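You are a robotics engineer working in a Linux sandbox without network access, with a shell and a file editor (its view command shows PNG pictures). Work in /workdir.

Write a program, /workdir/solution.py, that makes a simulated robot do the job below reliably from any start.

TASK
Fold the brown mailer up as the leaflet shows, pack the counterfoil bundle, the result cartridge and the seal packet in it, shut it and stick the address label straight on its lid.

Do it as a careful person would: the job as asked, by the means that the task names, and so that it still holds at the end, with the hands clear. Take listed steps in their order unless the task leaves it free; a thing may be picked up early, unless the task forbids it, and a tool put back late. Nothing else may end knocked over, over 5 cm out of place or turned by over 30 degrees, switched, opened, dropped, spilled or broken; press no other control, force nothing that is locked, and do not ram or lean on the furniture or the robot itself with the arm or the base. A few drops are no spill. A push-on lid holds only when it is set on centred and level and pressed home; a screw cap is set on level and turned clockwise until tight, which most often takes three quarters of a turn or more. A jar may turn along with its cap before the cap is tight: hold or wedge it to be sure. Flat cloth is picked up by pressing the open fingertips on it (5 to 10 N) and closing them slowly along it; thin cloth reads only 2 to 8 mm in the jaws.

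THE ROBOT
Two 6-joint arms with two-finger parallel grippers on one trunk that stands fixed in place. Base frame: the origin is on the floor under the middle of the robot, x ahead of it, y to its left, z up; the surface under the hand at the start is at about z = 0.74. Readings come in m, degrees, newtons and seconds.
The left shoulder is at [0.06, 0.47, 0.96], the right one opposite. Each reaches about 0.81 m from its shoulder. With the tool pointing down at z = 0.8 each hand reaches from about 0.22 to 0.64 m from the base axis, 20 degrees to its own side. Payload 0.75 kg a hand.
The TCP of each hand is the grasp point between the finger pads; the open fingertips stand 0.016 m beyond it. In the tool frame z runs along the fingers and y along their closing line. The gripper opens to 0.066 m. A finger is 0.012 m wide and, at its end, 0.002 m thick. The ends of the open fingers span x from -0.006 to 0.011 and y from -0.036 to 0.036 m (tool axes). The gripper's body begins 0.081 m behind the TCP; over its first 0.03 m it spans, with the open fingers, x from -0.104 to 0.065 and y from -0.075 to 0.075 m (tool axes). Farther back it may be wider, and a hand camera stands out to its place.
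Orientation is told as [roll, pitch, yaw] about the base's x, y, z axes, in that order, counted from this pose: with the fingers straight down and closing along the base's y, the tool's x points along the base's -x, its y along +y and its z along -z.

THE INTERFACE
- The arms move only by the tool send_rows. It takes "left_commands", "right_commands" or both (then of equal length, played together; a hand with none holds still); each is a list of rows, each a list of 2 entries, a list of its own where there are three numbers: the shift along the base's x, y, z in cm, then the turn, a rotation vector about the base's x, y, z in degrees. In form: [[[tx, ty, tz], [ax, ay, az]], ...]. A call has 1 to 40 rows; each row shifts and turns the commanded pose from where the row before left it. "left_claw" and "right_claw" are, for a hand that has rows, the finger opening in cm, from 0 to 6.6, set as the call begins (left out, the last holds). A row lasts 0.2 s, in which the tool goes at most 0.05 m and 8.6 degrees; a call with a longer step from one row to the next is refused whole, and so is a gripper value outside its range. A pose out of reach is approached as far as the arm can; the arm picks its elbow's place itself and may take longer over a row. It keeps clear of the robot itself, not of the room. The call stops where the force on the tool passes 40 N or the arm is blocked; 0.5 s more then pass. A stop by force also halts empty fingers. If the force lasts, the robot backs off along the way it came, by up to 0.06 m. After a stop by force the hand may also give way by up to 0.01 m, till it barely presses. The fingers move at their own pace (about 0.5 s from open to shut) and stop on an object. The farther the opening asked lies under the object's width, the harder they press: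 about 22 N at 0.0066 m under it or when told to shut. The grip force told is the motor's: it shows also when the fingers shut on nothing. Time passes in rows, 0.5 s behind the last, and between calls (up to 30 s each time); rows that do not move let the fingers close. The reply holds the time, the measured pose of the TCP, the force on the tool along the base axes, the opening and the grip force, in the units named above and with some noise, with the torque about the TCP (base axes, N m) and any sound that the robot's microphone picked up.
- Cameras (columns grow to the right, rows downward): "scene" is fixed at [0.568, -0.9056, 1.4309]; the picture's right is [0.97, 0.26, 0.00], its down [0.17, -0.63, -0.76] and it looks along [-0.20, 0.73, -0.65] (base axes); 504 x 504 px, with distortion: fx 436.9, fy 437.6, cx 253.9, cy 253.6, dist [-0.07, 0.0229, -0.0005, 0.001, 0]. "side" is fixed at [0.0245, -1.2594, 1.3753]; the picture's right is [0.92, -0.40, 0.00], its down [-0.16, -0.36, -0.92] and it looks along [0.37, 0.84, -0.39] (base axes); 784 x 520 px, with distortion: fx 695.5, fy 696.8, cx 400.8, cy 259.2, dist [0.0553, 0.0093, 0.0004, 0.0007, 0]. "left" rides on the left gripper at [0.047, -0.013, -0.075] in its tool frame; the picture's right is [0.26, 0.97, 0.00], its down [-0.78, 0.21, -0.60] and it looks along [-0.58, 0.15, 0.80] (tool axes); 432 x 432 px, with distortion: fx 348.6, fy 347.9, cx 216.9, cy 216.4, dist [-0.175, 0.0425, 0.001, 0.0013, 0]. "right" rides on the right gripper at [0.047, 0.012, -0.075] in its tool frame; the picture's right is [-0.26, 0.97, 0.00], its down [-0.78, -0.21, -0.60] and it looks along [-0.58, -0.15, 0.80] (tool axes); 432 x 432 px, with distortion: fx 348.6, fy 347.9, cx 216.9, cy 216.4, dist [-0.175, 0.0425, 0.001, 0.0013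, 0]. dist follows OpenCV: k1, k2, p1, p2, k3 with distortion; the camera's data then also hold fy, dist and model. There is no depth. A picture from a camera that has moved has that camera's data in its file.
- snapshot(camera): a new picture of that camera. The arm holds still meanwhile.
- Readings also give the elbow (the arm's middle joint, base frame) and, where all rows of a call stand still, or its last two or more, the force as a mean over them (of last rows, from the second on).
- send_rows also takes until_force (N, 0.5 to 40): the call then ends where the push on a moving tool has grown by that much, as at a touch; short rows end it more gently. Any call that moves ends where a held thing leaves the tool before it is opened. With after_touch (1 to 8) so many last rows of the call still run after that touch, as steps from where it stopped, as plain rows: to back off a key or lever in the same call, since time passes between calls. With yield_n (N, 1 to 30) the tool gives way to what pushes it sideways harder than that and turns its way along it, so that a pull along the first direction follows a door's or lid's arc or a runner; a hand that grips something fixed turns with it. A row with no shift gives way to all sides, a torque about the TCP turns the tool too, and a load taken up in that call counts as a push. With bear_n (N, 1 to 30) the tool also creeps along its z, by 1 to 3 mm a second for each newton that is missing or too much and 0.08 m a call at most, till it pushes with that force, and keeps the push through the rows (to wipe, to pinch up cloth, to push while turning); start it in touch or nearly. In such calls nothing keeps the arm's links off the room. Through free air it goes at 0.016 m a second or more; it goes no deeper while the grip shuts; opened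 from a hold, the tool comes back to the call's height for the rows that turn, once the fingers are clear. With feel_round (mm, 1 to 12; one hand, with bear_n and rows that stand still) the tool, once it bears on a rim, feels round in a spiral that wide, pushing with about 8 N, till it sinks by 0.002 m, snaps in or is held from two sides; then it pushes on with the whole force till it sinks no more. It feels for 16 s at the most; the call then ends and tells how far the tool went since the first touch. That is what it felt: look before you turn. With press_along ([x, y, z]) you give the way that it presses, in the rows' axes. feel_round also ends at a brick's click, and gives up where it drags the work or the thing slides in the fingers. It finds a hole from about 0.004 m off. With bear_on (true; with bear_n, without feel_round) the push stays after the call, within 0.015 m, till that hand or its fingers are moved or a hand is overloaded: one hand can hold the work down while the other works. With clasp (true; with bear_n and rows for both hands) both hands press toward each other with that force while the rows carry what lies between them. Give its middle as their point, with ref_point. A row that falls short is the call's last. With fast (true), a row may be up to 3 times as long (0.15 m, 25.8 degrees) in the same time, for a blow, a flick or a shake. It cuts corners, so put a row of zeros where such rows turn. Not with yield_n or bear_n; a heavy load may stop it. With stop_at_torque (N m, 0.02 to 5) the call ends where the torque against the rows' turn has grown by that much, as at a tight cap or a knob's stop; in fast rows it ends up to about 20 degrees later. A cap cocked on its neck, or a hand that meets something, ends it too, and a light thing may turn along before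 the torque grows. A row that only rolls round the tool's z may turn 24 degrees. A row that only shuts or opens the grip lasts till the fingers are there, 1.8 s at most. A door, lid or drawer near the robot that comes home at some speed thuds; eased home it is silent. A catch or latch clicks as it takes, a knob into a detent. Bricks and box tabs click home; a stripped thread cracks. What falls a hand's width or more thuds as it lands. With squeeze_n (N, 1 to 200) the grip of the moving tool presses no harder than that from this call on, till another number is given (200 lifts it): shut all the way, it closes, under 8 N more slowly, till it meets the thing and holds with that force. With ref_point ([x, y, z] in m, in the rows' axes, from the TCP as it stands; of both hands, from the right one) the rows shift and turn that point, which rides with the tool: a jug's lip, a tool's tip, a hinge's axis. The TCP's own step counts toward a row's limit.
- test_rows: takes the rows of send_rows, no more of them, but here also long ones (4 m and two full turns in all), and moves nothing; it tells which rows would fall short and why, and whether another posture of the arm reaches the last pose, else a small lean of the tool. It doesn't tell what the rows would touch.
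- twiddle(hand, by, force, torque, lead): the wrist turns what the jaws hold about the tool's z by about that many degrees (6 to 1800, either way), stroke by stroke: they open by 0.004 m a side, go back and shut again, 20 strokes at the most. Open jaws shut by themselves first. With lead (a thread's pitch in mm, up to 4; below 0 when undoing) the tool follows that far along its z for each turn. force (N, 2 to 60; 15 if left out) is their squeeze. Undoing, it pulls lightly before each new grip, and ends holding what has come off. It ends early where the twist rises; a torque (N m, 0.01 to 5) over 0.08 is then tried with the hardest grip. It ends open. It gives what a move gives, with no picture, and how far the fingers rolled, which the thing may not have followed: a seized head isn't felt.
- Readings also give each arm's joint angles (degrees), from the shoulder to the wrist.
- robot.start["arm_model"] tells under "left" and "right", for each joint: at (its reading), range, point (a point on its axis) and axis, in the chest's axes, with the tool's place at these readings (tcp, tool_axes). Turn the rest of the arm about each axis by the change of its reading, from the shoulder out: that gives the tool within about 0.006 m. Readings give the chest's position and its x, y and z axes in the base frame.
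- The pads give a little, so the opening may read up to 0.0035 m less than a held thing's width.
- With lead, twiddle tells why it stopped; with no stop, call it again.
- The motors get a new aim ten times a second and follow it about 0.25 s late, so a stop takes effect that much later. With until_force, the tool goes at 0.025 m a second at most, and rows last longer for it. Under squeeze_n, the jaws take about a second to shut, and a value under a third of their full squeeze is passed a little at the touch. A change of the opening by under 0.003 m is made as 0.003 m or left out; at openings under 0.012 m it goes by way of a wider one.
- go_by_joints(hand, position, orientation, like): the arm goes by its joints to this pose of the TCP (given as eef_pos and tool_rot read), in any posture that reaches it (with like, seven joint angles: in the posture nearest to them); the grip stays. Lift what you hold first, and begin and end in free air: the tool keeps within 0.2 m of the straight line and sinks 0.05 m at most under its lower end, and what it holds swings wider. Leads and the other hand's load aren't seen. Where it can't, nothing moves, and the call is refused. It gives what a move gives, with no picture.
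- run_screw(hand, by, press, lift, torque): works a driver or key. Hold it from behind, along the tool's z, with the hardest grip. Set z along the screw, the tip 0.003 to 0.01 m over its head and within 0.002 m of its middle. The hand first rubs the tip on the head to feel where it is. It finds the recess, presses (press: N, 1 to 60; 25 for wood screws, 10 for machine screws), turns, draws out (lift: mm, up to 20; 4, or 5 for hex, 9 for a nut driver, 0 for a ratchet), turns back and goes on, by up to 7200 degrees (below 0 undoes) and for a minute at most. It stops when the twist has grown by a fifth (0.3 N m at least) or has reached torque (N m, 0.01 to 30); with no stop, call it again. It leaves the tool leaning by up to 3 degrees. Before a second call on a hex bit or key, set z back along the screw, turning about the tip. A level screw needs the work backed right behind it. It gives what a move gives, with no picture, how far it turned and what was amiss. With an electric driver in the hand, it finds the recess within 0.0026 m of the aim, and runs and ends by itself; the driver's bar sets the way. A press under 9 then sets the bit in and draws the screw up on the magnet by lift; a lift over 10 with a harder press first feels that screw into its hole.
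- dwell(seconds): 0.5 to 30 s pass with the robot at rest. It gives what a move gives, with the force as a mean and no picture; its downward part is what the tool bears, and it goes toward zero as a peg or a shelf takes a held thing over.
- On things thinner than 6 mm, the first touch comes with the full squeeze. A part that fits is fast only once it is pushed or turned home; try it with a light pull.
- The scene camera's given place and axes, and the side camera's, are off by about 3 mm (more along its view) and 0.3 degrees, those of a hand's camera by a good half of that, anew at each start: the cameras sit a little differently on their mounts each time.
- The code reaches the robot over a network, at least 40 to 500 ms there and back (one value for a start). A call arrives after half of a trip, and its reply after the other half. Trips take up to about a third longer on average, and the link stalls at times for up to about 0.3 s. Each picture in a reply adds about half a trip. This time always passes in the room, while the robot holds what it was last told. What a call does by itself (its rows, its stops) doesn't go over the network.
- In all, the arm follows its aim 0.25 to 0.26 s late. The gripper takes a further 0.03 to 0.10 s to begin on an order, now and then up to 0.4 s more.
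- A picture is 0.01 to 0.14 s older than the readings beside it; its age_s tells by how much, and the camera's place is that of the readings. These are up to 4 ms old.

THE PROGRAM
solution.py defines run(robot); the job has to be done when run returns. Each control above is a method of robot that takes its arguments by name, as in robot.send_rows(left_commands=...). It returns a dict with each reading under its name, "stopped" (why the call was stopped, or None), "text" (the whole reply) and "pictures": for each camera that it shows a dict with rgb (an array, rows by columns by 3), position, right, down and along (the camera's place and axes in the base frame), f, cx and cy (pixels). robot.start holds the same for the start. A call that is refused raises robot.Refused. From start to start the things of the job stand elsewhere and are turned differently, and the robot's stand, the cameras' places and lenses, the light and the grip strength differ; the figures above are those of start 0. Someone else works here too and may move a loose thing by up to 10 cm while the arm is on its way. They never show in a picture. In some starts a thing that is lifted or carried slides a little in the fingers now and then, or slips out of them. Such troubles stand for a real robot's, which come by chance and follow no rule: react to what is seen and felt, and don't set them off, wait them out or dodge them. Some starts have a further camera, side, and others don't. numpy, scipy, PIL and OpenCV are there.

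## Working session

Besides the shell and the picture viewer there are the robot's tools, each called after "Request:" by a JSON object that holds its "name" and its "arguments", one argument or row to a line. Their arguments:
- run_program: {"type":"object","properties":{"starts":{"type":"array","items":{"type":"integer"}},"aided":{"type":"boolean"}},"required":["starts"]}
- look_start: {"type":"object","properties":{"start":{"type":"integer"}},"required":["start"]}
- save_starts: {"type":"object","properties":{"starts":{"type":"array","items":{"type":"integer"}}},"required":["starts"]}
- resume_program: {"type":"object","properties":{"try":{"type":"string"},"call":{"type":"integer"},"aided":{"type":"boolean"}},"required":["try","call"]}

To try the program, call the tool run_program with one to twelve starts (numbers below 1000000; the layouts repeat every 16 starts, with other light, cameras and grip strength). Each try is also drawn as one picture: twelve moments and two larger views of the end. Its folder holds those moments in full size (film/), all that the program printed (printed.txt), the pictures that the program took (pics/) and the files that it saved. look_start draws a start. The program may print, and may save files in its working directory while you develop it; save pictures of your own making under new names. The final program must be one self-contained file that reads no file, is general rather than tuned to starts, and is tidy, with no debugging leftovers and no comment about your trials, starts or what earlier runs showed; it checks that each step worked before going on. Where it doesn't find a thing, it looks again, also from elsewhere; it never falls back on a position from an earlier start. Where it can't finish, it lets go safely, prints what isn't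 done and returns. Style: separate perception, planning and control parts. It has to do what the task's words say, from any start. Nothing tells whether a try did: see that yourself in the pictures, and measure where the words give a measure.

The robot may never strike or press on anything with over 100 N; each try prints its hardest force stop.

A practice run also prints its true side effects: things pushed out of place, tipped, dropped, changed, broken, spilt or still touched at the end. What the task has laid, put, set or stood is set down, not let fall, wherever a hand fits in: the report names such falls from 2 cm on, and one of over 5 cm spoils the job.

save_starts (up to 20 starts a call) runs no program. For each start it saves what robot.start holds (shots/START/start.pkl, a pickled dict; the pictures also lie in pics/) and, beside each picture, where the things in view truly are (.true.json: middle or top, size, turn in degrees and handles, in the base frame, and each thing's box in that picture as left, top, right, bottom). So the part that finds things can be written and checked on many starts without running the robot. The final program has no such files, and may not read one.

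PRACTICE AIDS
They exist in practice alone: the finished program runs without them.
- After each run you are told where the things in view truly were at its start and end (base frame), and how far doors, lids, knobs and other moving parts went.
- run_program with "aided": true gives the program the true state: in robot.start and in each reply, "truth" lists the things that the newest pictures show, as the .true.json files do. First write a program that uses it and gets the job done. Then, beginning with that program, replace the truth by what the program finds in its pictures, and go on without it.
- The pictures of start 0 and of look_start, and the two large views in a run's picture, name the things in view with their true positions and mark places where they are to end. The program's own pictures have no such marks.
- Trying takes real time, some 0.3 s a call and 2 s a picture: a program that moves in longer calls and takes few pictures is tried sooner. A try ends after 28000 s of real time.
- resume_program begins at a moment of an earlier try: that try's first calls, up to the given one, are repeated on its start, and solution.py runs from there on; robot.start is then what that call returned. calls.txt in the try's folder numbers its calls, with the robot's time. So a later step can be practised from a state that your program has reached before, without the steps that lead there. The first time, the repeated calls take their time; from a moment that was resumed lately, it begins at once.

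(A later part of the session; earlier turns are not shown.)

Request:
{"name": "run_program", "arguments": {
  "starts": [102],
  "aided": true
}}

```text
start 102: the program ran to its end; ended at 157 s after 114 calls; force stops 2, the hardest at 40 N; side effects: none; picture: runs/088_start102/film.png
truly, at the start (base frame, m): brown mailer middle [0.324, -0.209, 0.741], turned -112.0 degrees; counterfoil bundle middle [0.336, 0.127, 0.748], turned 67.0 degrees; brown mailer inside top [0.328, -0.21, 0.743], turned -112.0 degrees; result cartridge middle [0.465, 0.159, 0.748], turned -58.0 degrees; seal packet middle [0.5, -0.058, 0.748], turned 157.0 degrees; address label middle [0.385, -0.461, 0.815], turned -103.0 degrees; brown mailer left inner wall middle [0.395, -0.03, 0.741], turned to -0.0 degrees (shut 90.0, open 0.0); brown mailer left wall top middle [0.382, -0.063, 0.741], turned to -0.0 degrees (shut 90.0, open 0.0); brown mailer left front ear middle [0.287, -0.078, 0.741], turned to -0.0 degrees (shut 90.0, open 0.0); brown mailer left outer wall middle [0.369, -0.096, 0.741], turned to -0.0 degrees (shut 90.0, open 0.0); brown mailer left back ear middle [0.441, -0.139, 0.741], turned to 0.0 degrees (shut 90.0, open 0.0); brown mailer right outer wall middle [0.28, -0.321, 0.741], turned to -0.0 degrees (shut 90.0, open 0.0); brown mailer back wall middle [0.403, -0.24, 0.741], turned to -0.0 degrees (shut 90.0, open 0.0); brown mailer right back ear middle [0.362, -0.339, 0.741], turned to 0.0 degrees (shut 90.0, open 0.0); brown mailer right wall top middle [0.267, -0.354, 0.741], turned to -0.0 degrees (shut 90.0, open 0.0); brown mailer front wall middle [0.247, -0.178, 0.741], turned to 0.0 degrees (shut 90.0, open 0.0)
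truly, at the end (base frame, m): brown mailer middle [0.324, -0.209, 0.741], turned -112.0 degrees; counterfoil bundle middle [0.336, 0.127, 0.748], turned 67.0 degrees; brown mailer inside top [0.328, -0.21, 0.743], turned -112.0 degrees; result cartridge middle [0.566, 0.193, 0.748], turned -15.0 degrees; seal packet middle [0.5, -0.058, 0.748], turned 157.0 degrees; address label middle [0.385, -0.461, 0.815], turned -103.0 degrees; brown mailer left inner wall middle [0.395, -0.03, 0.741], turned to -0.0 degrees (shut 90.0, open 0.0); brown mailer left wall top middle [0.382, -0.063, 0.741], turned to -0.0 degrees (shut 90.0, open 0.0); brown mailer left front ear middle [0.287, -0.078, 0.741], turned to -0.0 degrees (shut 90.0, open 0.0); brown mailer left outer wall middle [0.369, -0.096, 0.741], turned to -0.0 degrees (shut 90.0, open 0.0); brown mailer left back ear middle [0.441, -0.139, 0.741], turned to 0.0 degrees (shut 90.0, open 0.0); brown mailer front wall middle [0.247, -0.178, 0.741], turned to 0.0 degrees (shut 90.0, open 0.0); brown mailer left lid wing middle [0.516, -0.176, 0.741], turned to 0.0 degrees (shut 90.0, open 0.0); brown mailer back wall middle [0.403, -0.24, 0.741], turned to -0.0 degrees (shut 90.0, open 0.0); brown mailer lid middle [0.479, -0.27, 0.741], turned to -0.0 degrees (shut 90.0, open 0.0); brown mailer right front ear middle [0.208, -0.278, 0.741], turned to -0.0 degrees (shut 90.0, open 0.0)
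truly, parts that move: brown mailer left inner wall turns from 90 (shut) to 0 (open) degrees: -0 at the start, -0 to -0 on the way, -0 at the end; brown mailer left wall top turns from 90 (shut) to 0 (open) degrees: -0 at the start, -0 to -0 on the way, -0 at the end; brown mailer left front ear turns from 90 (shut) to 0 (open) degrees: -0 at the start, -0 to -0 on the way, -0 at the end; brown mailer left outer wall turns from 90 (shut) to 0 (open) degrees: -0 at the start, -0 to -0 on the way, -0 at the end; brown mailer left back ear turns from 90 (shut) to 0 (open) degrees: 0 at the start, 0 to 0 on the way, 0 at the end; brown mailer right outer wall turns from 90 (shut) to 0 (open) degrees: -0 at the start, -0 to -0 on the way, -0 at the end; brown mailer back wall turns from 90 (shut) to 0 (open) degrees: -0 at the start, -0 to -0 on the way, -0 at the end; brown mailer right back ear turns from 90 (shut) to 0 (open) degrees: 0 at the start, 0 to 0 on the way, 0 at the end
```

```bash
cd /workdir && cat runs/088_start102/printed.txt | tail -5; cut -c1-260 runs/088_start102/log.txt | tail -120
```

```text
== make_room at call 0
3 look_round |L -437,-227,263 e1,0,0 F1,6,0 w66 |R 85,-17,264 e0,-1,1 F-5,3,1 w66 | box=209,324,-22 cb=-127,336,8,157,0 rc=-159,465,8,32,0 sp=58,500,8,-113,0 al=461,385,75,-13,0
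6 look_round |L -522,-148,243 e-1,-1,-1 F0,-6,-1 w66 |R 90,99,243 e1,-1,-1 F4,-5,-2 w66 | 
9 look_round |L -250,-153,264 e3,-2,1 F-3,-5,-1 w66 |R -100,-91,261 e1,-2,-3 F6,-1,0 w66 | 
12 look_round |L -287,-96,125 e-2,1,0 F1,1,2 w66 |R -114,-28,123 e2,0,-3 F2,-1,2 w66 | 
15 look_round |L -315,-159,136 e0,1,-1 F2,5,-3 w66 |R -50,-53,137 e0,0,0 F-5,3,-4 w66 | 
18 look_round |L -313,-91,146 e-1,-1,-1 F-3,-7,0 w66 |R -100,-5,146 e1,0,0 F6,-3,0 w66 | 
21 look_round |L -362,-119,126 e0,0,0 F4,7,-1 w66 |R -44,9,125 e0,-1,0 F-7,2,-1 w66 | 
24 look_round |L -428,49,134 e-2,-1,-1 F-1,-8,0 w66 |R -116,176,134 e1,0,-1 F5,-4,0 w66 | 
   .. find_thing ('result', '-160,459,-58')
   .. find_thing ('seal p', '56,497,-23')
   .. find_thing ('counte', '-127,331,68')
28 survey |L -388,-153,123 e1,0,0 F2,7,-1 w66 |R 109,48,122 e0,-1,0 F-3,2,-3 w66 | 
29 travel |R 230,87,188 e2,-1,-1 F2,-4,0 w66 | 
31 travel |R 278,153,188 e1,-1,0 F-3,5,0 w66 | 
   .. fit_label [-0.3, -3.4, np.float64(2.7)]
shift [-0.7 -4.4  0. ] [13] blank 208,320,-21 things ['-160,459,-58', '56,497,-23', '-127,331,68'] label 459,382,-12 route ['0,402,0', '0,372,0']
33 travel |R 277,157,188 e1,-1,0 F-2,4,0 w66 | box=208,320,-22
34 travel |R 108,51,122 e0,-2,0 F0,0,2 w66 | 
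35 travel |L -389,-149,123 e1,-1,0 F2,6,-1 w66 | 
36 travel |L -407,-26,78 e-2,-2,-1 F-2,-7,0 w66 | 
   .. find_thing ('result', '-159,459,-58')
38 travel |L -397,-16,34 e0,-2,0 F-2,-7,2 w66 | rc=-111,443,8,31,0
   .. find_thing ('result', '-112,438,-58')
40 travel |L -352,-27,79 e0,-1,0 F0,0,-4 w66 | 
   .. find_thing ('result', '-111,438,-58')
42 travel |L -345,-17,34 e0,-1,0 F-2,-6,1 w66 | 
   .. find_thing ('result', '-111,437,-58')
44 take |L -342,-14,1 e-2,-4,-3 F-2,-8,2 w66 | 
45 take |L -341,-13,1 e-1,-2,-3 F-3,-6,1 w44 | 
46 put_down |L -462,72,29 e-3,-1,-3 F-2,-12,1 w44 | rc=-193,568,37,75,0
   .. slide_in_grip -2.5
48 put_down |L -462,71,3 e-3,-1,0 F1,3,1 w44 | rc=-193,566,11,75,0
49 release |L -462,71,3 e-3,-1,0 F0,0,2 w51 | rc=-193,566,8,75,0
50 release |L -461,70,85 e-2,-1,0 F0,0,-4 w51 | 
51 travel |L -461,71,125 e-2,0,0 F0,1,-3 w51 | 
52 travel |L -390,-149,122 e0,-1,0 F2,6,-2 w51 | 
53 travel |R 108,51,122 e0,-2,0 F0,1,2 w66 | 
54 travel |R -291,-96,78 e5,20,-1 F23,3,2 w66 | 
   .. find_thing ('counte', None)
56 travel |R -281,-94,88 e15,21,-37 F6,4,-15 w66 | 
57 travel |R 110,53,123 e2,0,1 F-3,3,-2 w66 | 
58 travel |L -390,-150,169 e0,-2,-1 F0,-1,-4 w66 | 
59 travel |L -565,-257,173 e-2,-1,0 F-1,6,-1 w66 | 
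   .. find_thing ('counte', '-121,332,67')
61 travel |L -565,-257,173 e-1,-1,0 F0,5,0 w66 | 
62 travel |L -390,-151,121 e0,-2,-1 F-2,-6,0 w66 | 
63 travel |R 110,53,123 e2,0,1 F-4,3,-2 w66 | 
64 travel |R -289,-94,78 e2,18,-1 F20,2,1 w66 | 
   .. find_thing ('counte', None)
66 travel |R -278,-94,81 e13,18,-44 F-4,4,-14 w66 | 
67 travel |R -257,-99,56 e-366,-152,-66 F4,-1,0 w66 | 
   !! ['stopped in row 3 (right hand): the force on the tool passed its limit at 40 N (the readings are from after the']
   !! Stopped ('stopped in row 3 (right hand): the force on the tool passed its limit at 40 N (the readings are from after the stop); the commanded pose is now the measured one',) ['search', 'look_at_bench', 'stand_by', 'travel', 'move']
68 withdraw |L -397,-147,121 e0,0,0 F0,2,0 w66 | 
69 withdraw |R -258,-100,57 e0,-1,1 F2,1,-2 w66 | 
70 withdraw |L -401,-149,139 e-2,0,-1 F0,0,-3 w66 | 
71 withdraw |R -250,-100,73 e0,-1,-1 F-10,1,-3 w66 | 
72 withdraw |L -402,-149,140 e-3,0,0 F1,1,-3 w66 | 
74 withdraw |R -249,-99,124 e0,0,-1 F-1,1,-3 w66 | 
75 travel |R -250,-99,125 e0,0,0 F-1,-1,-3 w66 | 
76 travel |R 108,52,125 e0,0,3 F-4,3,-3 w66 | 
77 withdraw |L -402,-148,140 e0,0,0 F0,4,0 w66 | 
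79 withdraw |R 109,53,127 e1,0,2 F-1,0,-4 w66 | 
81 travel |L -404,-150,170 e-2,-2,0 F1,0,-4 w66 | 
82 travel |L -565,-256,173 e-2,0,0 F0,5,0 w66 | 
   .. find_thing ('counte', '-121,332,68')
84 travel |L -565,-256,173 e-2,0,0 F-1,6,0 w66 | 
85 travel |L -390,-151,120 e0,-3,-2 F-2,-5,1 w66 | 
86 travel |R 109,53,127 e0,1,0 F-2,2,0 w66 | 
87 travel |R -288,-95,78 e3,16,-1 F20,1,2 w66 | 
   .. find_thing ('counte', None)
89 travel |R -277,-93,82 e15,19,-43 F4,5,-17 w66 | 
90 travel |R -255,-98,55 e-363,-151,-67 F4,0,-1 w66 | 
   !! ['stopped in row 3 (right hand): the force on the tool passed its limit at 40 N (the readings are from after the']
   !! Stopped ('stopped in row 3 (right hand): the force on the tool passed its limit at 40 N (the readings are from after the stop); the commanded pose is now the measured one',) ['search', 'look_at_bench', 'stand_by', 'travel', 'move']
91 withdraw |L -396,-148,120 e0,0,0 F0,1,1 w66 | 
92 withdraw |R -256,-100,56 e-1,-2,1 F6,1,-1 w66 | 
93 withdraw |L -400,-150,137 e-2,-1,-3 F1,0,-3 w66 | 
94 withdraw |R -249,-98,74 e-2,-1,0 F-9,1,-3 w66 | 
95 withdraw |L -400,-150,137 e-2,-1,-3 F0,1,-4 w66 | 
97 withdraw |R -248,-98,124 e-1,0,-1 F-1,-1,-3 w66 | 
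98 travel |R -248,-98,124 e-1,0,-1 F-2,1,-4 w66 | 
99 travel |R 107,52,122 e-2,-1,0 F-3,4,-2 w66 | 
100 withdraw |L -400,-149,137 e0,1,0 F1,2,0 w66 | 
102 withdraw |R 106,52,125 e-2,-1,0 F0,0,-3 w66 | 
104 travel |L -401,-150,170 e-1,-1,0 F0,0,-4 w66 | 
105 travel |L -564,-257,173 e0,-1,0 F0,6,0 w66 | 
   .. find_thing ('counte', '-121,332,66')
107 travel |L -564,-257,173 e0,-1,0 F0,5,0 w66 | 
108 travel |L -389,-149,121 e1,-1,-1 F-2,-5,2 w66 | 
109 travel |R 106,53,126 e-1,1,1 F-2,1,1 w66 | 
110 travel |R -285,-97,79 e6,15,0 F20,2,2 w66 | 
   .. find_thing ('counte', None)
EXC Failure('"park" did not work in 6 tries') [('f', 2436), ('make_room', 2281), ('insist', 1342)]
```

```bash
cd /workdir && sed -n 1,260p src/6_job.py
```

```text
# --------------------------------------------------------------------------------------------
# Control: the steps of the job
# --------------------------------------------------------------------------------------------

WORK_PLACE = Pose.flat(0, 395, 0)
BACK_HINGE = Pose((0, 51.5, 1.5))
GENTLE_GRIP = 12
LID_DOWN = 68
CURLING = (     # the fold between a side's walls, the finger's place on the inner one, tilt, slack
    (55, 28, 30, 4), (70, 33, 30, 3), (90, 40, 30, 2), (105, 45, 26, 1),
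    (120, 47, 21, 0), (135, 47, 16, 0), (147, 46, 11, 0), (158, 45, 7, 0))
SEATING = (     # the squeeze on a rolled side, and the push down on it
    (3, 4), (5, 7), (7, 10), (9, 14), (11, 19), (13, 24), (15, 29), (10, 29), (6, 29))
SURVEY_LOOKS = (((0, 12, 0), 330, 20, 400), ((0, 5, 35), 260, 150, 400), ((10, 10, 0), 90, 30, 400))
SEARCH_SPOTS = vec(*((s * x, y) for x, y in ((300, 400), (230, 540), (430, 540), (330, 290),
                                             (480, 370), (130, 470))
                     for s in SIDE.values()))
CALIBRATION_LOOKS = (((0, 0, 0), 120, 60, 270), ((40, 8, 0), 80, 0, 280),
                     ((15, 28, 0), 110, 0, 250), ((-10, 0, 90), 90, -20, 250),
                     ((10, -15, 180), 120, 60, 260))


class Worker:
    """Moves and looks, in the mailer's frame."""

    def __init__(self, robot):
        self.rig = Rig(robot)
        self.place, self.angles, self.locked = WORK_PLACE, dict.fromkeys(PANELS, 0), set()
        self.things, self.label, self.plan = dict.fromkeys(THINGS), None, None

    def move(self, paths, opening=None, **options):
        self.rig.move({hand: [aim.within(self.place) for aim in np.ravel(path)]
                       for hand, path in paths.items()}, opening, **options)

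    def go(self, hand, path, opening=None, **options):
        self.move({hand: path}, opening, **options)

    def both(self, path_of, opening=None, **options):
        self.move({hand: path_of(hand) for hand in SIDE}, opening, **options)

    def travel(self, hand, path, opening=None):
        """Moves through free air, in the bench frame; by the joints where no straight way leads."""
        arm = self.rig.arms[hand]
        for goal in path:
            straight = (arm.trouble([arm.aim, goal]) < np.inf
                        and abs(arm.reach(goal) - arm.aim_q)[3] < 100)
            self.rig.move({hand: goal if straight else arm.way_by_joints(goal)}, opening,
                          rest=int(goal is path[-1]))

    def insist(self, step, *arguments, tries=3):
        for _ in range(tries):
            try:
                if step(*arguments):
                    return
            except Stopped:
                self.withdraw()
        raise Failure(f'"{step.__name__.replace("_", " ")}" did not work in {tries} tries')

    def withdraw(self, hands=tuple(SIDE)):
        """Lets go and lifts the hands clear, as far as they are free to move."""
        for hand in hands:
            opening = min(FULL_OPENING, self.rig.arms[hand].opening + 14)
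            with suppress(Failure):
                self.go(hand, self.aim(hand).shifted(ZERO), opening, squeeze_n=200)
        for hand in hands:
            aim = self.aim(hand)
            with suppress(Failure):
                if aim.p[2] < 135:
                    self.go(hand, aim.shifted(-(90 if aim.R[2, 2] > -.4 else 20) * aim.R[:, 2]),
                            step=15)
        for hand in 2 * hands:
            with suppress(Failure):
                self.go(hand, self.above(hand), step=15)
                self.rig.anchor(hand)
                self.stand_by(hand)

    @property
    def nearer_hand(self):
        return 'right' if self.place.p[0] > -10 else 'left'

    @property
    def lid_angle(self):
        """How far the lid has come down from upright."""
        return self.angles['back wall'] + self.angles['lid'] - 90

    def obstacles(self):
        feeder = self.label.outer(at_height(np.vstack([rim_of(FEEDER), LABEL]), 0))
        return np.vstack([PLATFORM, feeder, mailer_rims(self.angles, self.place)])

    def aim(self, hand):
        return self.rig.arms[hand].aim.within(self.place.inverse())

    def tips(self, hand):
        return self.place.inner(self.rig.arms[hand].tips.p)

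    def lag(self, hand):
        """How far the fingertips are from their aim."""
        return self.tips(hand) - self.aim(hand).p

    def finger(self, hand, side):
        """Where one fingertip is, the one toward side."""
        across = self.aim(hand).R[:, 1]
        return self.tips(hand) + across * np.sign(across @ side) * self.rig.arms[hand].opening / 2

    def above(self, hand, height=125):
        arm = self.rig.arms[hand]
        return arm.lifted(arm.aim, height).within(self.place.inverse())

    def rise(self):
        self.both(lambda hand: [self.aim(hand).shifted(2 * Z), self.above(hand)])

    def way_off(self, hand, shift=110 * Z):
        return [self.aim(hand).shifted(part) for part in (2 * Z, 12 * Z, shift)]

    def look_round(self, looks):
        views = []
        for angles, x, y, distance in looks:
            self.both(lambda hand: looking_at(hand, vec(SIDE[hand] * x, y, 0),
                                              hand_axes(hand, *angles), distance),
                      FULL_OPENING, rest=1)
            views += [self.rig.view(hand) for hand in SIDE]
        return views

    def lookout(self, hand, spin=90):
        if self.angles['back wall'] > 30:
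            look = looking_at(hand, vec(75 * SIDE[hand], 10, 60), hand_axes(hand, 28, 0, spin), 300)
            return look.within(Pose.flat(0, 0, np.clip(self.place.yaw, -15, 15) - self.place.yaw))
        look = looking_at(hand, vec(125 * SIDE[hand], 40, 0), hand_axes(hand, 8, 0, spin), 290)
        inward = np.clip(self.place.p[0], -60, 60) - self.place.p[0]
        return look.shifted(inward * X).within(Pose(ZERO, self.place.R.T))

    def stand_by(self, hand):
        if norm(self.aim(hand).change_to(self.lookout(hand))) > 25:
            self.travel(hand,
                        [aim.within(self.place) for aim in (self.above(hand), self.lookout(hand))])

    def aside(self, hand):
        return Aim((170 * SIDE[hand], -30, 130), hand_axes(hand, 10, -3, 170))

    def locate(self, hands=tuple(SIDE), unsure=()):
        """Sees where the mailer is and how it is folded, with hands that are clear of it."""
        doubts = {name: 3
                  for name in PANELS if abs(self.angles[name]) > 2 and name not in self.locked}
        doubts.update(dict.fromkeys(unsure, 25))
        views = []
        for spin, shift in ((90, ZERO), (50, 70 * Z), (130, 70 * Z)):
            self.move({hand: self.lookout(hand, spin).shifted(shift) for hand in hands},
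                      FULL_OPENING, rest=1)
            for hand in hands:
                if norm(self.lag(hand)) > 6:
                    self.rig.anchor(hand)
            views += [self.rig.view(hand) for hand in hands]
            fit = MailerFit(views, self.place, self.angles, doubts)
            if fit.near().agreement > .62 or fit.far().agreement > .62:
                self.place, self.angles = fit.place, fit.angles
                return fit
        raise Failure('the mailer is lost from sight')


class Folder(Worker):
    """Folds the flat blank into an open box."""

    def drag_pressed(self, goal, spots):
        """Drags the flat blank or the shut box under the fingertips of both hands."""
        paths = {hand: best_drag(arm, spots, self.place, goal)
                 for hand, arm in self.rig.arms.items()}
        self.rig.move({hand: path[:2] for hand, path in paths.items()}, 12)
        self.rig.move({hand: path[2] for hand, path in paths.items()}, step=4)
        self.rig.move({hand: path[3:] for hand, path in paths.items()}, step=8, twist=4)

    def drag_gripped(self, goal):
        """Drags the open box by its front wall."""
        def astride(hand, z=54):
            return Aim((50 * SIDE[hand], -51.5, z), hand_axes(hand, 45, 0, 90))

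        def before(hand):
            return astride(hand, 85).shifted(vec(50 * SIDE[hand], -40, 0))

        self.both(lambda hand: [before(hand), astride(hand, 82)], 26)
        self.both(astride, step=8)
        self.rig.grip(SIDE, 0)
        self.both(lambda hand: astride(hand).within(self.place.inverse() * goal), step=6, twist=2)
        self.place = goal
        self.rig.grip(SIDE, 26)
        self.both(lambda hand: [astride(hand, 85), before(hand)], step=15)

    def slide_mailer(self, goal, tolerance):
        """Whether the mailer is seen at a goal; if not, it is dragged toward it."""
        self.rise()
        self.locate()
        off = goal.inverse() * self.place
        if norm(off.p) < tolerance and abs(off.yaw) < tolerance / 3:
            return True
        if self.locked and self.lid_angle < LID_DOWN:
            self.drag_gripped(goal)
        else:
            self.drag_pressed(goal, ON_LID if self.locked else ON_BLANK)
        return False

    def slide_to(self, goal, tolerance=7):
        self.insist(self.slide_mailer, goal, tolerance, tries=7)

    def keep_in_place(self):
        """Lets go and looks at the mailer; slides it back if it has strayed."""
        self.slide_to(self.plan.work_place, 30)

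    def layers(self, hand):
        """How many thicknesses of card the shut fingers hold."""
        return int((self.rig.arms[hand].opening + 2) / CARD)

    def hold_base(self, hand, x, y, opening=50, tilt=15):
        """Pins the base to the bench with one hand, the other standing by."""
        spot = Aim((x * SIDE[hand], y, 5), hand_axes(hand, tilt, 0, -90))
        self.go(hand, [spot.shifted(115 * Z), spot.shifted(7 * Z)], opening)
        self.go(hand, spot.shifted(ZERO, -13 * Z), step=3)

    def lift_edge(self, hand, hinge, out, axes, length, force, angle):
        """Raises the free edge of a flat flap by pushing on it, so that a gap stays under it."""
        def at(x, z, push=ZERO):
            return finger_at(hinge + x * out + z * Z, axes, out, FULL_OPENING, push)

        holder = self.aim(OTHER[hand])
        braced = holder.shifted(ZERO, holder.push + (force - 12) * (out - .5 * Z))
        self.go(hand, [at(length + 8, 100), at(length + 8, 12)], FULL_OPENING)
        self.go(hand, at(length + 5, -2, -3 * Z), step=4)
        floor = self.lag(hand)[2] - 2
        self.move({hand: at(length - 2, floor, -force * out - 3 * Z), OTHER[hand]: braced}, step=3)
        floor, slack = floor + self.lag(hand)[2], self.lag(hand) @ out - 2
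        path, lift = [], np.interp(force, (12, 23), (1.5, 7))
        for a in (0, 1.5, 3, *np.linspace(5, angle, 12)):
            c, n = cos_sin(a)
            push = -force * (c * out + n * Z) + min(a / 15, 1) * lift * (c * Z - n * out)
            path.append(at(length * c + slack, floor + length * n, push))
        self.go(hand, path, step=5)
        self.move({hand: at(length + 10, floor + length * cos_sin(angle)[1] + 8),
                   OTHER[hand]: holder})

    def raise_front(self):
        """Bends the front wall far over and keeps it so, till its crease has set upright."""
        hand = 'left' if self.plan.front_place.p[0] > -30 else 'right'
        hinge = vec(45 * SIDE[hand], -51.5, 0)

        def at(x, z, push=ZERO, part=0, opening=FULL_OPENING):
            axes = hand_axes(hand, 12 * part, -17 - 20 * part, 90)
            return finger_at(hinge - x * Y + z * Z, axes, -Y, opening, push)

        def under(a, force, opening=36):
            c, n = cos_sin(a)
            x, z = 65 * cos_sin(a) + 1.5 * cos_sin(a - 90) - 8 * cos_sin(max(a, 65))
            return at(x, max(0, z + 1.5), 3 * (c * Y - n * Z) + force * (c * Z + n * Y),
                      np.interp(a, (40, 130), (0, 1)), opening)

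        def wall():
            _, y, z = self.finger(hand, -Y) - hinge
            return angle_of(-y, z - 1.5) + 1.5

        self.slide_to(self.plan.front_place, 12)
        self.hold_base(OTHER[hand], 20, 58, 60, 20)
        for _ in range(8):
            self.locate([hand], ['front wall'])
```

```bash
cd /workdir && cat src/4_plan.py src/1_model.py; python3 tmp/plan.py 088_start102 2>&1 | tail; cat tmp/plan.py
```

```text
# --------------------------------------------------------------------------------------------
# Planning: hand orientations and fingertip paths
# --------------------------------------------------------------------------------------------

FINGERS_DOWN = np.array([[0, -1, 0], [-1, 0, 0], [0, 0, -1.]])


class Aim(Pose):
    """Where the fingertips are to be, and the force with which they push there."""

    def __init__(self, p, R, push=ZERO):
        super().__init__(p, R)
        self.push = np.asarray(push, float)

    def within(self, frame):
        return Aim(frame.outer(self.p), frame.R @ self.R, frame.R @ self.push)

    def shifted(self, shift, push=ZERO):
        return Aim(self.p + shift, self.R, push)


def hand_axes(hand, tilt=0, lean=0, spin=0):
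    """Fingers down and closing along x, the camera on the near side. Then the camera is spun
    outward and round, and the hand's body tilted to its own side and leaned ahead."""
    s = SIDE[hand]
    return turn(-lean * X) @ turn(s * tilt * Y) @ turn(s * spin * Z) @ FINGERS_DOWN


def finger_at(point, axes, side, opening, push=ZERO):
    """The aim that puts one fingertip, the one toward side, at a point."""
    across = axes[:, 1] * np.sign(axes[:, 1] @ side)
    return Aim(point - across * opening / 2, axes, push)


def in_reach(hand, aims, frame=Pose(ZERO), spare=0):
    """The first of these aims, given in a frame, that the arm reaches with some length to spare."""
    return min(aims,
               key=lambda aim: max(FULL_STRETCH - spare, norm(stretch(hand, aim.within(frame)))))


def eased(hand, aim):
    """An aim with the hand's body tilted a little toward the shoulder, if the arm is too short."""
    axis = unit(np.cross(aim.R[:, 2], stretch(hand, aim)))
    return in_reach(hand, (Aim(aim.p, turn(angle * axis) @ aim.R, aim.push) for angle in range(13)))


def looking_at(hand, point, axes, distance):
    """The aim from which the hand's camera has a point in the middle of its picture."""
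    s = SIDE[hand]
    return Aim(point - axes @ (distance * unit((-.58, -.15 * s, .8)) + (43, 12 * s, -91)), axes)


def label_pinch(back, z, pitch, yaw):
    """The right hand's aim, in the label's frame, so far behind and over its pinch on the label."""
    pinch = Pose.flat(0, -28 - abs(yaw) / 20, yaw)
    return Aim((0, -back, z), hand_axes('right', 0, pitch - 90, 90)).within(pinch)


def peeling_path(label, pitch, yaw):
    """Four aims up to the pinch on a label's free end, then those that lift it off."""
    way_in = ((25, 110), (38, 40), (20 + abs(yaw) / 5, 1), (0, 0))
    way_out = ((1, 6), (5, 16), (12, 32), (22, 55), (25, 110))
    return ([label_pinch(back, z, pitch, yaw).within(label) for back, z in way_in]
            + [label_pinch(0, z, pitch, yaw).shifted(-back * Y).within(label)
               for back, z in way_out])


def side_wall_point(outer, knee, along=63.5):
    """Place (x, z) on the outside of the right inner wall, for the outer wall's angle and the
    sum of the two folds between the walls."""
    return (vec(88, 1.5) + 65 * cos_sin(outer) + 7 * cos_sin(outer + knee / 2)
            + along * cos_sin(outer + knee) + 1.5 * cos_sin(outer + knee - 90))


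def ear_point(hand, wall, out, up):
    """A point on an upright ear of the back wall: so far out from that wall, and so far up it."""
    c, n = cos_sin(wall)
    return vec(85 * SIDE[hand], 51.5 + up * c - out * n, 1.5 + up * n + out * c)


# --------------------------------------------------------------------------------------------
# Models: the arms and the mailer
# --------------------------------------------------------------------------------------------

SIDE = {'left': -1, 'right': 1}
OTHER = {'left': 'right', 'right': 'left'}
ROBOT = Pose.flat(0, 0, 90, -740)           # the robot's base frame
UPPER_ARM, UPPER_CRANK = np.hypot(59.55, 300), angle_of(300, 59.55)
FOREARM, WRIST_TO_TCP, FULL_STRETCH = 300, 199.7, 596
TIPS = Pose((4, 0, 16))                     # midway between the fingertips, seen from the TCP
FULL_OPENING = 66
HAND_BLOCKS = vec(((-19, -75, -111), (16, 75, -78)), ((38, -25, -103), (63, 25, -79)),
                  ((-114, -25, -154), (21, 25, -108)), ((-39, -35, -246), (31, 35, -151)))
PLATFORM = at_height(np.mgrid[-600:601:15, 88:179:15].reshape(2, -1).T, 80)     # the arms' table


def shoulder(hand):
    return vec(470 * SIDE[hand], 60, 220)


def stretch(hand, tips):
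    """The way from the shoulder to the wrist, with the fingertips at a pose."""
    return tips.outer(-TIPS.p - WRIST_TO_TCP * Z) - shoulder(hand)


def arm_chain(hand, q):
    """The TCP's pose for six joint angles, with a point on each joint's axis and that axis."""
    s = SIDE[hand]
    links = ((ZERO, s * Z, q[0] + 90 * s), (ZERO, Y, q[1]), (vec(59.55, 0, 300), Y, q[2] - 90),
             (FOREARM * X, s * X, q[3]), (ZERO, Y, q[4]), (ZERO, s * X, q[5]))
    frame, points, axes = Pose(shoulder(hand)), [], []
    for offset, axis, angle in links:
        frame = frame * Pose(offset, turn(axis * angle))
        points.append(frame.p)
        axes.append(frame.R @ axis)
    return frame * Pose(WRIST_TO_TCP * X, turn(90 * Y)), np.array(points), np.array(axes)


def tcp_pose(hand, q):
    return arm_chain(hand, q)[0]


def joint_angles(hand, tcp):
    """The elbow-up joint angles that put the TCP at a pose, or None where it is too far."""
    s = SIDE[hand]
    wrist = tcp.outer(-WRIST_TO_TCP * Z) - shoulder(hand)
    far = norm(wrist)
    if far > UPPER_ARM + FOREARM:
        return None
    waist = angle_of(*wrist[:2])
    rise = np.degrees(np.arccos((UPPER_ARM**2 + far**2 - FOREARM**2) / (2 * UPPER_ARM * far)))
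    bend = np.degrees(np.arccos((UPPER_ARM**2 + FOREARM**2 - far**2) / (2 * UPPER_ARM * FOREARM)))
    lift = angle_of(wrist[2], norm(wrist[:2])) - rise - UPPER_CRANK
    elbow = 180 - bend + UPPER_CRANK
    M = (turn(waist * Z) @ turn((lift + elbow - 90) * Y)).T @ tcp.R @ turn(-90 * Y)
    return vec(s * wrapped(waist - 90), lift, elbow, s * angle_of(-M[2, 0], M[1, 0]),
               np.degrees(np.arccos(np.clip(M[0, 0], -1, 1))), s * angle_of(M[0, 2], M[0, 1]))


CARD = 3
BLANK = mirrored([
    (55, 277), (64, 274.5), (70.5, 268), (73, 259), (73, 217), (77, 216), (78, 209.5), (133, 190),
    (133, 162), (126, 150), (117, 139), (105, 129.5), (92, 123), (80, 120), (85, 114), (106, 114),
    (133, 98), (133, 58), (129, 54), (133, 51.5), (155, 51.5), (156, 48), (223.5, 46),
    (223.5, -46), (156, -48), (155, -51.5), (133, -51.5), (129, -54), (133, -58), (133, -98),
    (106, -114), (85, -114), (85, -116.5), (11, -116.5), (8, -109), (3, -106)])
Panel = namedtuple('Panel', 'parent hinge out outline')  # as it lies in the flat blank


def list_panels():
    def across(parent, y, half):
        return Panel(parent, y * Y, np.sign(y) * Y, mirrored(half))

    panels = {
        'base': across(None, 0, [(88, 51.5), (88, -51.5)]),
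        'front wall': across('base', -51.5, [(85, -51.5), (85, -116.5), (11, -116.5), (6, -107)]),
        'back wall': across('base', 51.5, [(85, 116.5), (85, 51.5)]),
        'lid': across('back wall', 116.5, [(77, 216.3), (77, 116.5)]),
        'tuck flap': across('lid', 216.3, BLANK[:4] + [(73, 216.3)])}
    for side, s in SIDE.items():
        for name, parent, outline in (
                ('front ear', 'front wall',
                 [(85, -54), (129, -54), (133, -58), (133, -98), (106, -114), (85, -114)]),
                ('back ear', 'back wall',
                 [(85, 114), (106, 114), (133, 98), (133, 58), (129, 54), (85, 54)]),
                ('lid wing', 'lid', [(77, 209.8), *BLANK[7:13], (77, 119.5)]),
                ('outer wall', 'base', [(88, 51.5), (153, 51.5), (153, -51.5), (88, -51.5)]),
                ('wall top', f'{side} outer wall', [(153, 48), (160, 48), (160, -48), (153, -48)]),
                ('inner wall', f'{side} wall top',
                 [(160, 48), (223.5, 46), (223.5, -46), (160, -48)])):
            panels[f'{side} {name}'] = Panel(parent, s * outline[0][0] * X, s * X,
                                             [(s * x, y) for x, y in outline[::s]])
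    return panels


PANELS = list_panels()


def side_panels(side):
    return [f'{side} outer wall', f'{side} wall top', f'{side} inner wall']


def panel_poses(angles, place=Pose(ZERO)):
    """For each panel, the pose that takes it from the flat blank to where these folds put it."""
    poses = {None: place * Pose(CARD / 2 * Z)}
    for name, (parent, hinge, out, _) in PANELS.items():
        fold = turn(vec(out[1], -out[0], 0) * angles.get(name, 0))
        poses[name] = poses[parent] * Pose(hinge - fold @ hinge, fold)
    return poses


Thing = namedtuple('Thing', 'name size tint least_light')   # its looks against the bench top's
CARTRIDGE = Thing('result cartridge', (44, 68, 17), (-.25, .52), .1)
PACKET = Thing('seal packet', (36, 75, 16), (-.42, -.2), .1)
BUNDLE = Thing('counterfoil bundle', (45, 85, 16), (.1, .17), .3)
THINGS = (CARTRIDGE, PACKET, BUNDLE)

LABEL = rectangle(-27.5, 27.5, -37.5, 37.5)     # its near end stands out over the feeder's edge
FEEDER, FEEDER_HEIGHT = rectangle(-60, 60, -14, 104), 75


def footprint(thing, margin=0):
    x, y = vec(*thing.size[:2]) / 2 + margin
    return at_height(rectangle(-x, x, -y, y), 0)


exec(open('/workdir/dev/lib.py').read())
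def survey_of(run):
    V=views_of(run,range(28)); c=Calibration()
    for v in V: v.pose=v.told
    blank=c.see_blank(V); things={t:find_thing(t,V) or true_pose(V[-1].d['truth'][t.name])*Pose.flat(0,0,90) for t in THINGS}; label=true_pose(V[-1].d['truth']['address label'])*Pose(75*Z)
    covered = cells_within(blank.outer(at_height(BLANK, 0)),*(things[t].outer(footprint(t, 12)) for t in THINGS))
    bare=bare_bench(V,covered)
    return V,c,blank,things,label,bare,BenchPlan(bare,label,blank)
def draw(things,plan,bare,extra=()):
    im=np.zeros(bare.shape+(3,),np.uint8); im[bare]=200; im[plan.aside<0]//=2; im[plan.free<0,2]=255
    for t,p in list(things.items())+list(extra): im[cells_within(p.outer(footprint(t)))]=(255,0,0) if (t,p) not in extra else (0,200,0)
    return cv2.resize(im[50:190][::-1,:230],None,fx=2.5,fy=2.5,interpolation=cv2.INTER_NEAREST)
if __name__=='__main__':
    ims=[]
    for run in sys.argv[1:]:
        V,c,blank,things,label,bare,plan=survey_of(run); ims.append(draw(things,plan,bare))
    ims+=[cv2.resize(bright(V[k].raw),ims[0].shape[1::-1]) for k in (0,2)]
    tile(ims,2)
```

View /workdir/runs/087_start102/pics/061_right.png

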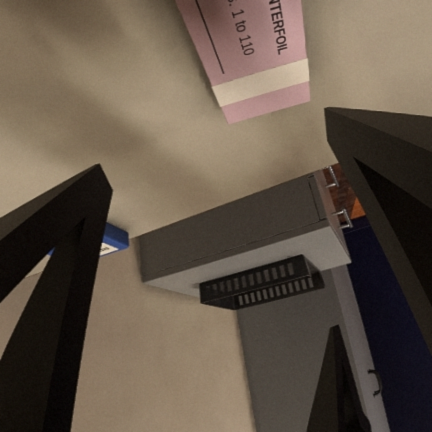

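```bash
cd /workdir && grep -n "obstacles\|stand_by" src/*.py; cat src/8_label.py; cat dev/mock.py; cat mockall
```

```text
src/4b_bench.py:146:    def easiest(cls, arms, obstacles, start, goal, box=None):
src/4b_bench.py:154:            if cost < least and (cost := cost + arms[hand].trouble(path, obstacles)) < least:
src/5_control.py:110:    def trouble(self, path, obstacles=PLATFORM):
src/5_control.py:111:        """How near a path comes to the joints' limits and to obstacles; infinite if it can't be."""
src/5_control.py:121:                gap = min(hand_clearance(aim, obstacles) + 4,
src/6_job.py:75:                self.stand_by(hand)
src/6_job.py:86:    def obstacles(self):
src/6_job.py:132:    def stand_by(self, hand):
src/7_pack.py:7:        self.stand_by(OTHER[hand])
src/7_pack.py:74:            if self.rig.arms[hand].trouble([look], self.obstacles()) < 2:
src/7_pack.py:75:                self.stand_by(OTHER[hand])
src/7_pack.py:100:        now, later = self.obstacles(), mailer_rims({'back wall': 90}, box)
src/7_pack.py:109:        self.stand_by('left')
src/7_pack.py:122:        carry = Carry.easiest(self.rig.arms, self.obstacles(), self.search(thing),
src/8_label.py:44:            self.stand_by('right')
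src/8_label.py:94:        self.stand_by(OTHER[hand])
src/8_label.py:105:        self.stand_by('right')
src/8_label.py:128:        self.stand_by('left')
class Labeller(Worker):
    """Takes the label off its feeder and sticks it on the shut lid."""

    def see_label(self, guess):
        """The label's pose on the feeder, from two close looks; None if it is not there."""
        views = []
        for angles in ((0, 15, 10), (0, -20, 30), (-15, 0, 90), (0, -25, 170), (20, -20, 20),
                       (0, 0, 60)):
            look = looking_at('right', guess.p, hand_axes('right', *angles), 230)
            if len(views) < 2 and self.rig.arms['right'].trouble([look]) < 1:
                self.travel('right', [look], FULL_OPENING)
                views.append(self.rig.view('right'))
        return fit_label(views, guess) if views else None

    def choose_pinch(self):
        """The flattest and straightest pinch on the label (pitch, yaw) that there is room for."""
        costs = {(pitch, yaw): self.rig.arms['right'].trouble(peeling_path(self.label, pitch, yaw))
                 + (pitch / 25)**2 + abs(yaw) / 10
                 for pitch, yaw in product(range(25, 61, 5), range(-64, 65, 8))}
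        pinches = sorted((pinch for pinch in costs if costs[pinch] < np.inf), key=costs.get)
        for pinch in pinches:
            path = peeling_path(self.label, *pinch)
            if pinch == pinches[0]:
                self.travel('right', path[:1], 26)
            if self.rig.allows('right', path):
                return pinch
        raise Failure('there is no room for a hand at the label')

    def laying_pitch(self, place, yaw):
        """The least pitch at which the right hand can lay the label on a box, or None."""
        for pitch in (18, 21, 24):
            path = [label_pinch(back, z, pitch + steeper, yaw).within(place * LABEL_SPOT)
                    for back, z, steeper in ((0, 7, 0), (24, 13, 0), (27, 24, 8))]
            if self.rig.arms['right'].trouble(path) < .1:
                return pitch
        return None

    def turn_box_for(self, yaw):
        """Slides the shut box to where the label can be laid on it from this side."""
        places = [Pose.flat(*place)
                  for place in product((-30, 0, 30), (385, 400), range(-50, 51, 10))]
        places = [place for place in places if self.laying_pitch(place, yaw) == 18]
        if places:
            self.stand_by('right')
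            self.slide_to(min(places, key=lambda place: norm(place.p - self.place.p)
                              + abs(place.yaw + .7 * yaw)), 15)

    def peel_label(self, pitch, yaw):
        path = peeling_path(self.label, pitch, yaw)
        self.travel('right', path[:3], 26)
        self.rig.move({'right': path[3]}, step=6, rest=1)
        self.rig.grip(['right'], 0, rest=2)
        self.rig.move({'right': path[4:]}, step=4)

    def held_label(self, yaw):
        """The pinched label's pose over its spot on the lid; None if it is not seen there."""
        spot = self.place * LABEL_SPOT
        for angles in ((36, 5, -65), (5, 0, 60), (12, 0, 0)):
            look = looking_at('left', spot.p + 30 * Z, hand_axes('left', *angles), 245)
            self.travel('left', [eased('left', look)])
            hanging = self.rig.arms['right'].tips * label_pinch(0, 0, -5, yaw).inverse()
            if seen := fit_label([self.rig.view('left')], hanging, level=False):
                return spot.inverse() * seen
        return None

    def lay_label(self, yaw):
        """Lays the pinched label on the lid, as the left camera sees it; False if none is held."""
        def holding(z, back=0, steeper=0):
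            return label_pinch(back, z, pitch + steeper, yaw).within(spot)

        def presser(z, force=0):
            return Aim(z * Z, hand_axes('left', 25, 10, 0), -force * Z).within(far_end)

        far_end = LABEL_SPOT * Pose.flat(-yaw / 4, 20, yaw)
        self.locate(['left'])
        spot, pitch = LABEL_SPOT, self.laying_pitch(self.place, yaw) or 27
        self.travel('right', [holding(115).within(self.place)])
        self.go('right', holding(48), step=15)
        off = self.held_label(yaw)
        if not off:
            return False
        spot = LABEL_SPOT * Pose.flat(*off.p[:2], off.yaw).inverse()
        self.go('right', [holding(45), holding(7)], step=4)
        self.go('left', [presser(85).shifted(-100 * far_end.R[:, 0]), presser(45), presser(7)], 6)
        self.go('left', presser(0, 7), step=3, rest=2)
        self.go('right', holding(10), 8, rest=1)
        self.go('right', [holding(11, 7), holding(13, 17), holding(24, 20, 8)], step=3)
        self.go('right', [holding(65, 22, 8), holding(75, 22, 8).shifted(150 * self.place.R[0])])
        self.go('left', self.way_off('left', 20 * Z))
        return True

    def press_label(self):
        hand = 'right' if self.place.outer(LABEL_SPOT.p)[0] > 0 else 'left'
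        self.stand_by(OTHER[hand])
        self.go(hand,
                [self.above(hand), Aim(50 * Z, hand_axes(hand, 0, -10, 0)).within(LABEL_SPOT)])
        for opening, y in product((14, 42), (28, 10, -10, -28)):
            spot = Aim((0, y, 0), hand_axes(hand, 0, -10, 0)).within(LABEL_SPOT)
            self.go(hand, spot.shifted(10 * Z), opening)
            self.go(hand, [spot.shifted(3 * Z)] + [spot.shifted(ZERO, -9 * Z)] * 4
                    + [spot.shifted(10 * Z)], step=4)

    def label_on_lid(self):
        """The label's pose in the mailer's frame, or None if it does not lie flat on the lid."""
        self.stand_by('right')
        self.go('left', [self.above('left'),
                         looking_at('left', LABEL_SPOT.p, hand_axes('left', 15, 20, 0), 220)],
                FULL_OPENING, rest=1)
        seen = fit_label([self.rig.view('left')], self.place * LABEL_SPOT)
        return seen and self.place.inverse() * seen

    def search_label(self, views):
        """The label's pose on its feeder, by these pictures or by more."""
        doubted = []
        for x, y, spin in ((380, 450, 0), (330, 300, 60), (300, 550, 30), (450, 380, -20),
                           (350, 430, 90)):
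            if guess := views and find_label(views, doubted):
                if label := self.see_label(guess):
                    return label
                doubted.append(guess)
            look = looking_at('right', vec(x, y, 40), hand_axes('right', 0, 10, spin), 380)
            if self.rig.arms['right'].trouble([look]) < np.inf:
                self.travel('right', [look], FULL_OPENING)
                views = views[-2:] + [self.rig.view('right')]
        raise Failure('the address label is not to be found')

    def stick_label(self):
        self.stand_by('left')
        self.label = self.see_label(self.label) or self.search_label([])
        pitch, yaw = self.choose_pinch()
        if not self.laying_pitch(self.place, yaw):
            self.turn_box_for(yaw)
        self.peel_label(pitch, yaw)
        return self.lay_label(yaw)

    def smooth_label(self):
        self.press_label()
        seen = self.label_on_lid()
        if seen and abs(seen.yaw) > 8:
            raise Failure(f'the label is stuck {abs(seen.yaw):.0f} degrees askew')
        return seen


"""mock.py LAYOUT [DQ key | random seed >= 100] [limit]: dry run; clearances of the commanded poses"""
import sys,os,pickle,json,glob,inspect
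LAY,KEY,LIM=(list(map(int,sys.argv[1:]))+[3,3,20][len(sys.argv)-1:])[:3]
d='/workdir/tmp/mock%d'%((LAY+KEY)%2); os.makedirs(d,exist_ok=True); os.chdir(d); os.system('rm -f *')
exec(open('/workdir/solution.py').read())
rng=np.random.default_rng(KEY); DQ=pickle.load(open('/workdir/tmp/dq.pkl','rb')).get(KEY) or {h:(KEY>=100)*rng.uniform(-1,1,6)*vec(1.4,.6,.6,4.6,2.6,4.6) for h in SIDE}
def blocks(w):
    B={'rail':((-15,-75,-95),(20,75,-62)),'plate':((-30,-50,-95),(35,50,-81)),'cam':((42,-25,-87),(67,25,-63)),'dummy':((-110,-23,-138),(-72,23,-92)),'motor':((-72,-25,-135),(25,25,-95)),'wrist':((-35,-35,-230),(35,35,-135))}
    for k,z in enumerate((16,2,-12,-27,-42)):
        t=min(1,(16-z+7)/58); x0,x1,y=-1-25*t,9+19*t,2.5+23.5*t; z0=z-15 if k<4 else -62
        B['f+%d'%k]=((x0,w/2,z0),(x1,w/2+y,z)); B['f-%d'%k]=((x0,-w/2-y,z0),(x1,-w/2,z))
    return list(B),np.array(list(B.values()),float)
U=np.array([p for p in product(np.linspace(0,1,13),repeat=3) if sum(c in (0,1) for c in p)>=2])
def apart(P,W):
    N,B={},{}; best=(99,'','')
    for h in SIDE: N[h],B[h]=blocks(W[h])
    for h in SIDE:
        o=OTHER[h]; Q=P[o].inner(P[h].outer(B[h][:,:1]+U*(B[h][:,1:]-B[h][:,:1])))[:,:,None]
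        D=norm(np.maximum(0,np.maximum(B[o][:,0]-Q,Q-B[o][:,1]))); i,_,j=np.unravel_index(D.argmin(),D.shape)
        best=min(best,(D.min(),*((N[h][i],N[o][j]) if h=='left' else (N[o][j],N[h][i]))))
    return best
def who():
    f=inspect.currentframe().f_back; o=[]
    while f and len(o)<2:
        if f.f_code.co_name not in ('call','move','go','both','grip','send_rows','travel','note','go_by_joints','anchor','insist','f'): o.append(f.f_code.co_name)
        f=f.f_back
    return '<'.join(o)
WORST={}
def note(kind,v,*more):
    k=kind,who()
    if v<WORST.get(k,(1e9,))[0]: WORST[k]=(round(v),r.n+1,*more)
class Robot:
    class Refused(Exception): pass
    def __init__(s,n):
        s.start=pickle.load(open('/workdir/shots/%d/start.pkl'%n,'rb')); s.T=[t for f in glob.glob('/workdir/shots/%d/pics/*.true.json'%n) for t in json.load(open(f))['things']]
        s.start['truth']=s.T; s.t=0; s.n=0; s.c={}; s.w={h:66 for h in SIDE}
    def reply(s):
        r={k:v for k,v in s.start.items() if k!='pictures'}; s.t+=.8; s.n+=1; r.update(text='time click',stopped=None,time=s.t)
        for h in SIDE:
            P=ROBOT.inverse()*tcp_pose(h,s.rig.arms[h].aim_q); r.update({h+'_eef_pos':P.p/1000,h+'_tool_rot':Rotation.from_matrix(P.R@TOOL_DOWN).as_euler('xyz',degrees=True),h+'_grip_width':s.w[h]/1000})
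        return r
    def send_rows(s,**k):
        for h in SIDE: s.w[h]=max(k.get(h+'_claw',s.w[h]/10)*10,41 if k.get('squeeze_n')==GENTLE_GRIP else 5)
        n=max(len(k.get(h+'_commands',[])) for h in SIDE)
        for i in range(n):
            for h in SIDE:
                if h+'_commands' not in k: continue
                a,b=k[h+'_commands'][i]; assert norm(a)<=5 and norm(b)<=8.6,(a,b)
                q0=joint_angles(h,ROBOT*s.c[h]); s.c[h]=Pose(s.c[h].p+10*np.array(a),turn(b)@s.c[h].R); q=joint_angles(h,ROBOT*s.c[h])
                if q is None or q0 is None: note('COMMAND OUT OF REACH',0,h); continue
                if abs(q-q0).max()>25: note('fast joint',-abs(q-q0).max(),h,q0.round(),q.round())
                B=blocks(s.w[h])[1]; Q=tcp_pose(h,q).outer(B[:,:1]+U*(B[:,1:]-B[:,:1])); c=np.hypot(np.maximum(Q[...,1]-172,0),np.maximum(Q[...,2]-75,0)).min()
                if c<14: note('platform',c,h)
            if (i%2 or i==n-1) and norm(s.c['left'].p-s.c['right'].p)<260:
                e=apart(s.c,s.w)
                if e[0]<LIM: note('hands',*e,'row',i+1)
                if os.environ.get('TRACE')==str(s.n+1): print(i+1,e)
        s.t+=.2*n
        return s.reply()
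    def go_by_joints(s,hand,position,orientation,**k):
        s.c[hand]=Pose(1000*np.array(position),Rotation.from_euler('xyz',orientation,degrees=True).as_matrix()@TOOL_DOWN); return s.reply()
    def test_rows(s,right_commands):
        R=s.c['right'].R
        for a,b in right_commands: R=turn(b)@R
        return {'text':'short by' if LAY==7 and (ROBOT.R@R)[1,2]>.08 else 'ok'}
    def dwell(s,seconds): s.t+=seconds; return s.reply()
    def snapshot(s,camera): s.n+=1; return {'pictures':{camera:s.start['pictures'][camera]},'truth':s.T}
r=Robot(LAY); _init=Rig.__init__
def init(s,robot): r.rig=s; _init(s,robot); s.calibration.joints=DQ
Rig.__init__=init
TT={t['name']:true_pose(t) for t in r.T if 'yaw' in t and 'centre' in t}; AT={th:TT[th.name]*Pose.flat(0,0,90) for th in THINGS}
def see(s,v): s.sightings=[[]]; return TT['brown mailer']
Calibration.see_blank=see; _slide=Folder.slide_to
def slide(s,goal,*a):
    rise=s.rise; n=[0]
    def count():
        rise(); n[0]+=1
        if n[0]==2: s.place=goal
    s.rise=count; _slide(s,goal,*a); del s.rise
Folder.slide_to=slide
def near(s):
    s.agreement=1
    if 'front wall' in s.names and s.angles['front wall']<10: s.angles['front wall']+=5
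    return s
MailerFit.near=near
find_thing=lambda th,*a:AT[th]; slide_in_grip=lambda *a:0; fit_label=lambda v,p,**k:p; find_label=lambda v,d:TT['address label']*Pose(75*Z)
bare_bench=lambda v,c:(MAP[...,1]>235)&((MAP[...,1]<700)|(MAP[...,0]<0))&(MAP[...,0]>min(-320,min(p.p[0] for p in AT.values())-60))
_put=Packer.put_down; _in=Packer.lies_in_box
def put(s,th,c): _put(s,th,c); AT[th]=c.goal
Packer.put_down=put; Packer.lies_in_box=lambda s,t:_in(s,t) or 1
run(r); print('mock',r.n,'calls',round(r.t),'s',os.popen('grep -e EXC -e ^shift log.txt | sed s/.*route//').read().strip())
for k,v in WORST.items(): print(' ',*k,*v)
#!/bin/bash
cd /workdir; for k in 0 1; do (for n in $(seq $k 2 15); do python3 dev/mock.py $n ${1:-8} ${2:-0} 2>&1 | sed -E "s/^mock [0-9]+ calls [0-9]+ s \[[^]]*\]//" | grep . > tmp/mock_$n.txt; done) & done; wait; for n in $(seq 0 15); do [ -s tmp/mock_$n.txt ] && echo "-- $n $(cat tmp/mock_$n.txt | cut -c1-250)"; done
```

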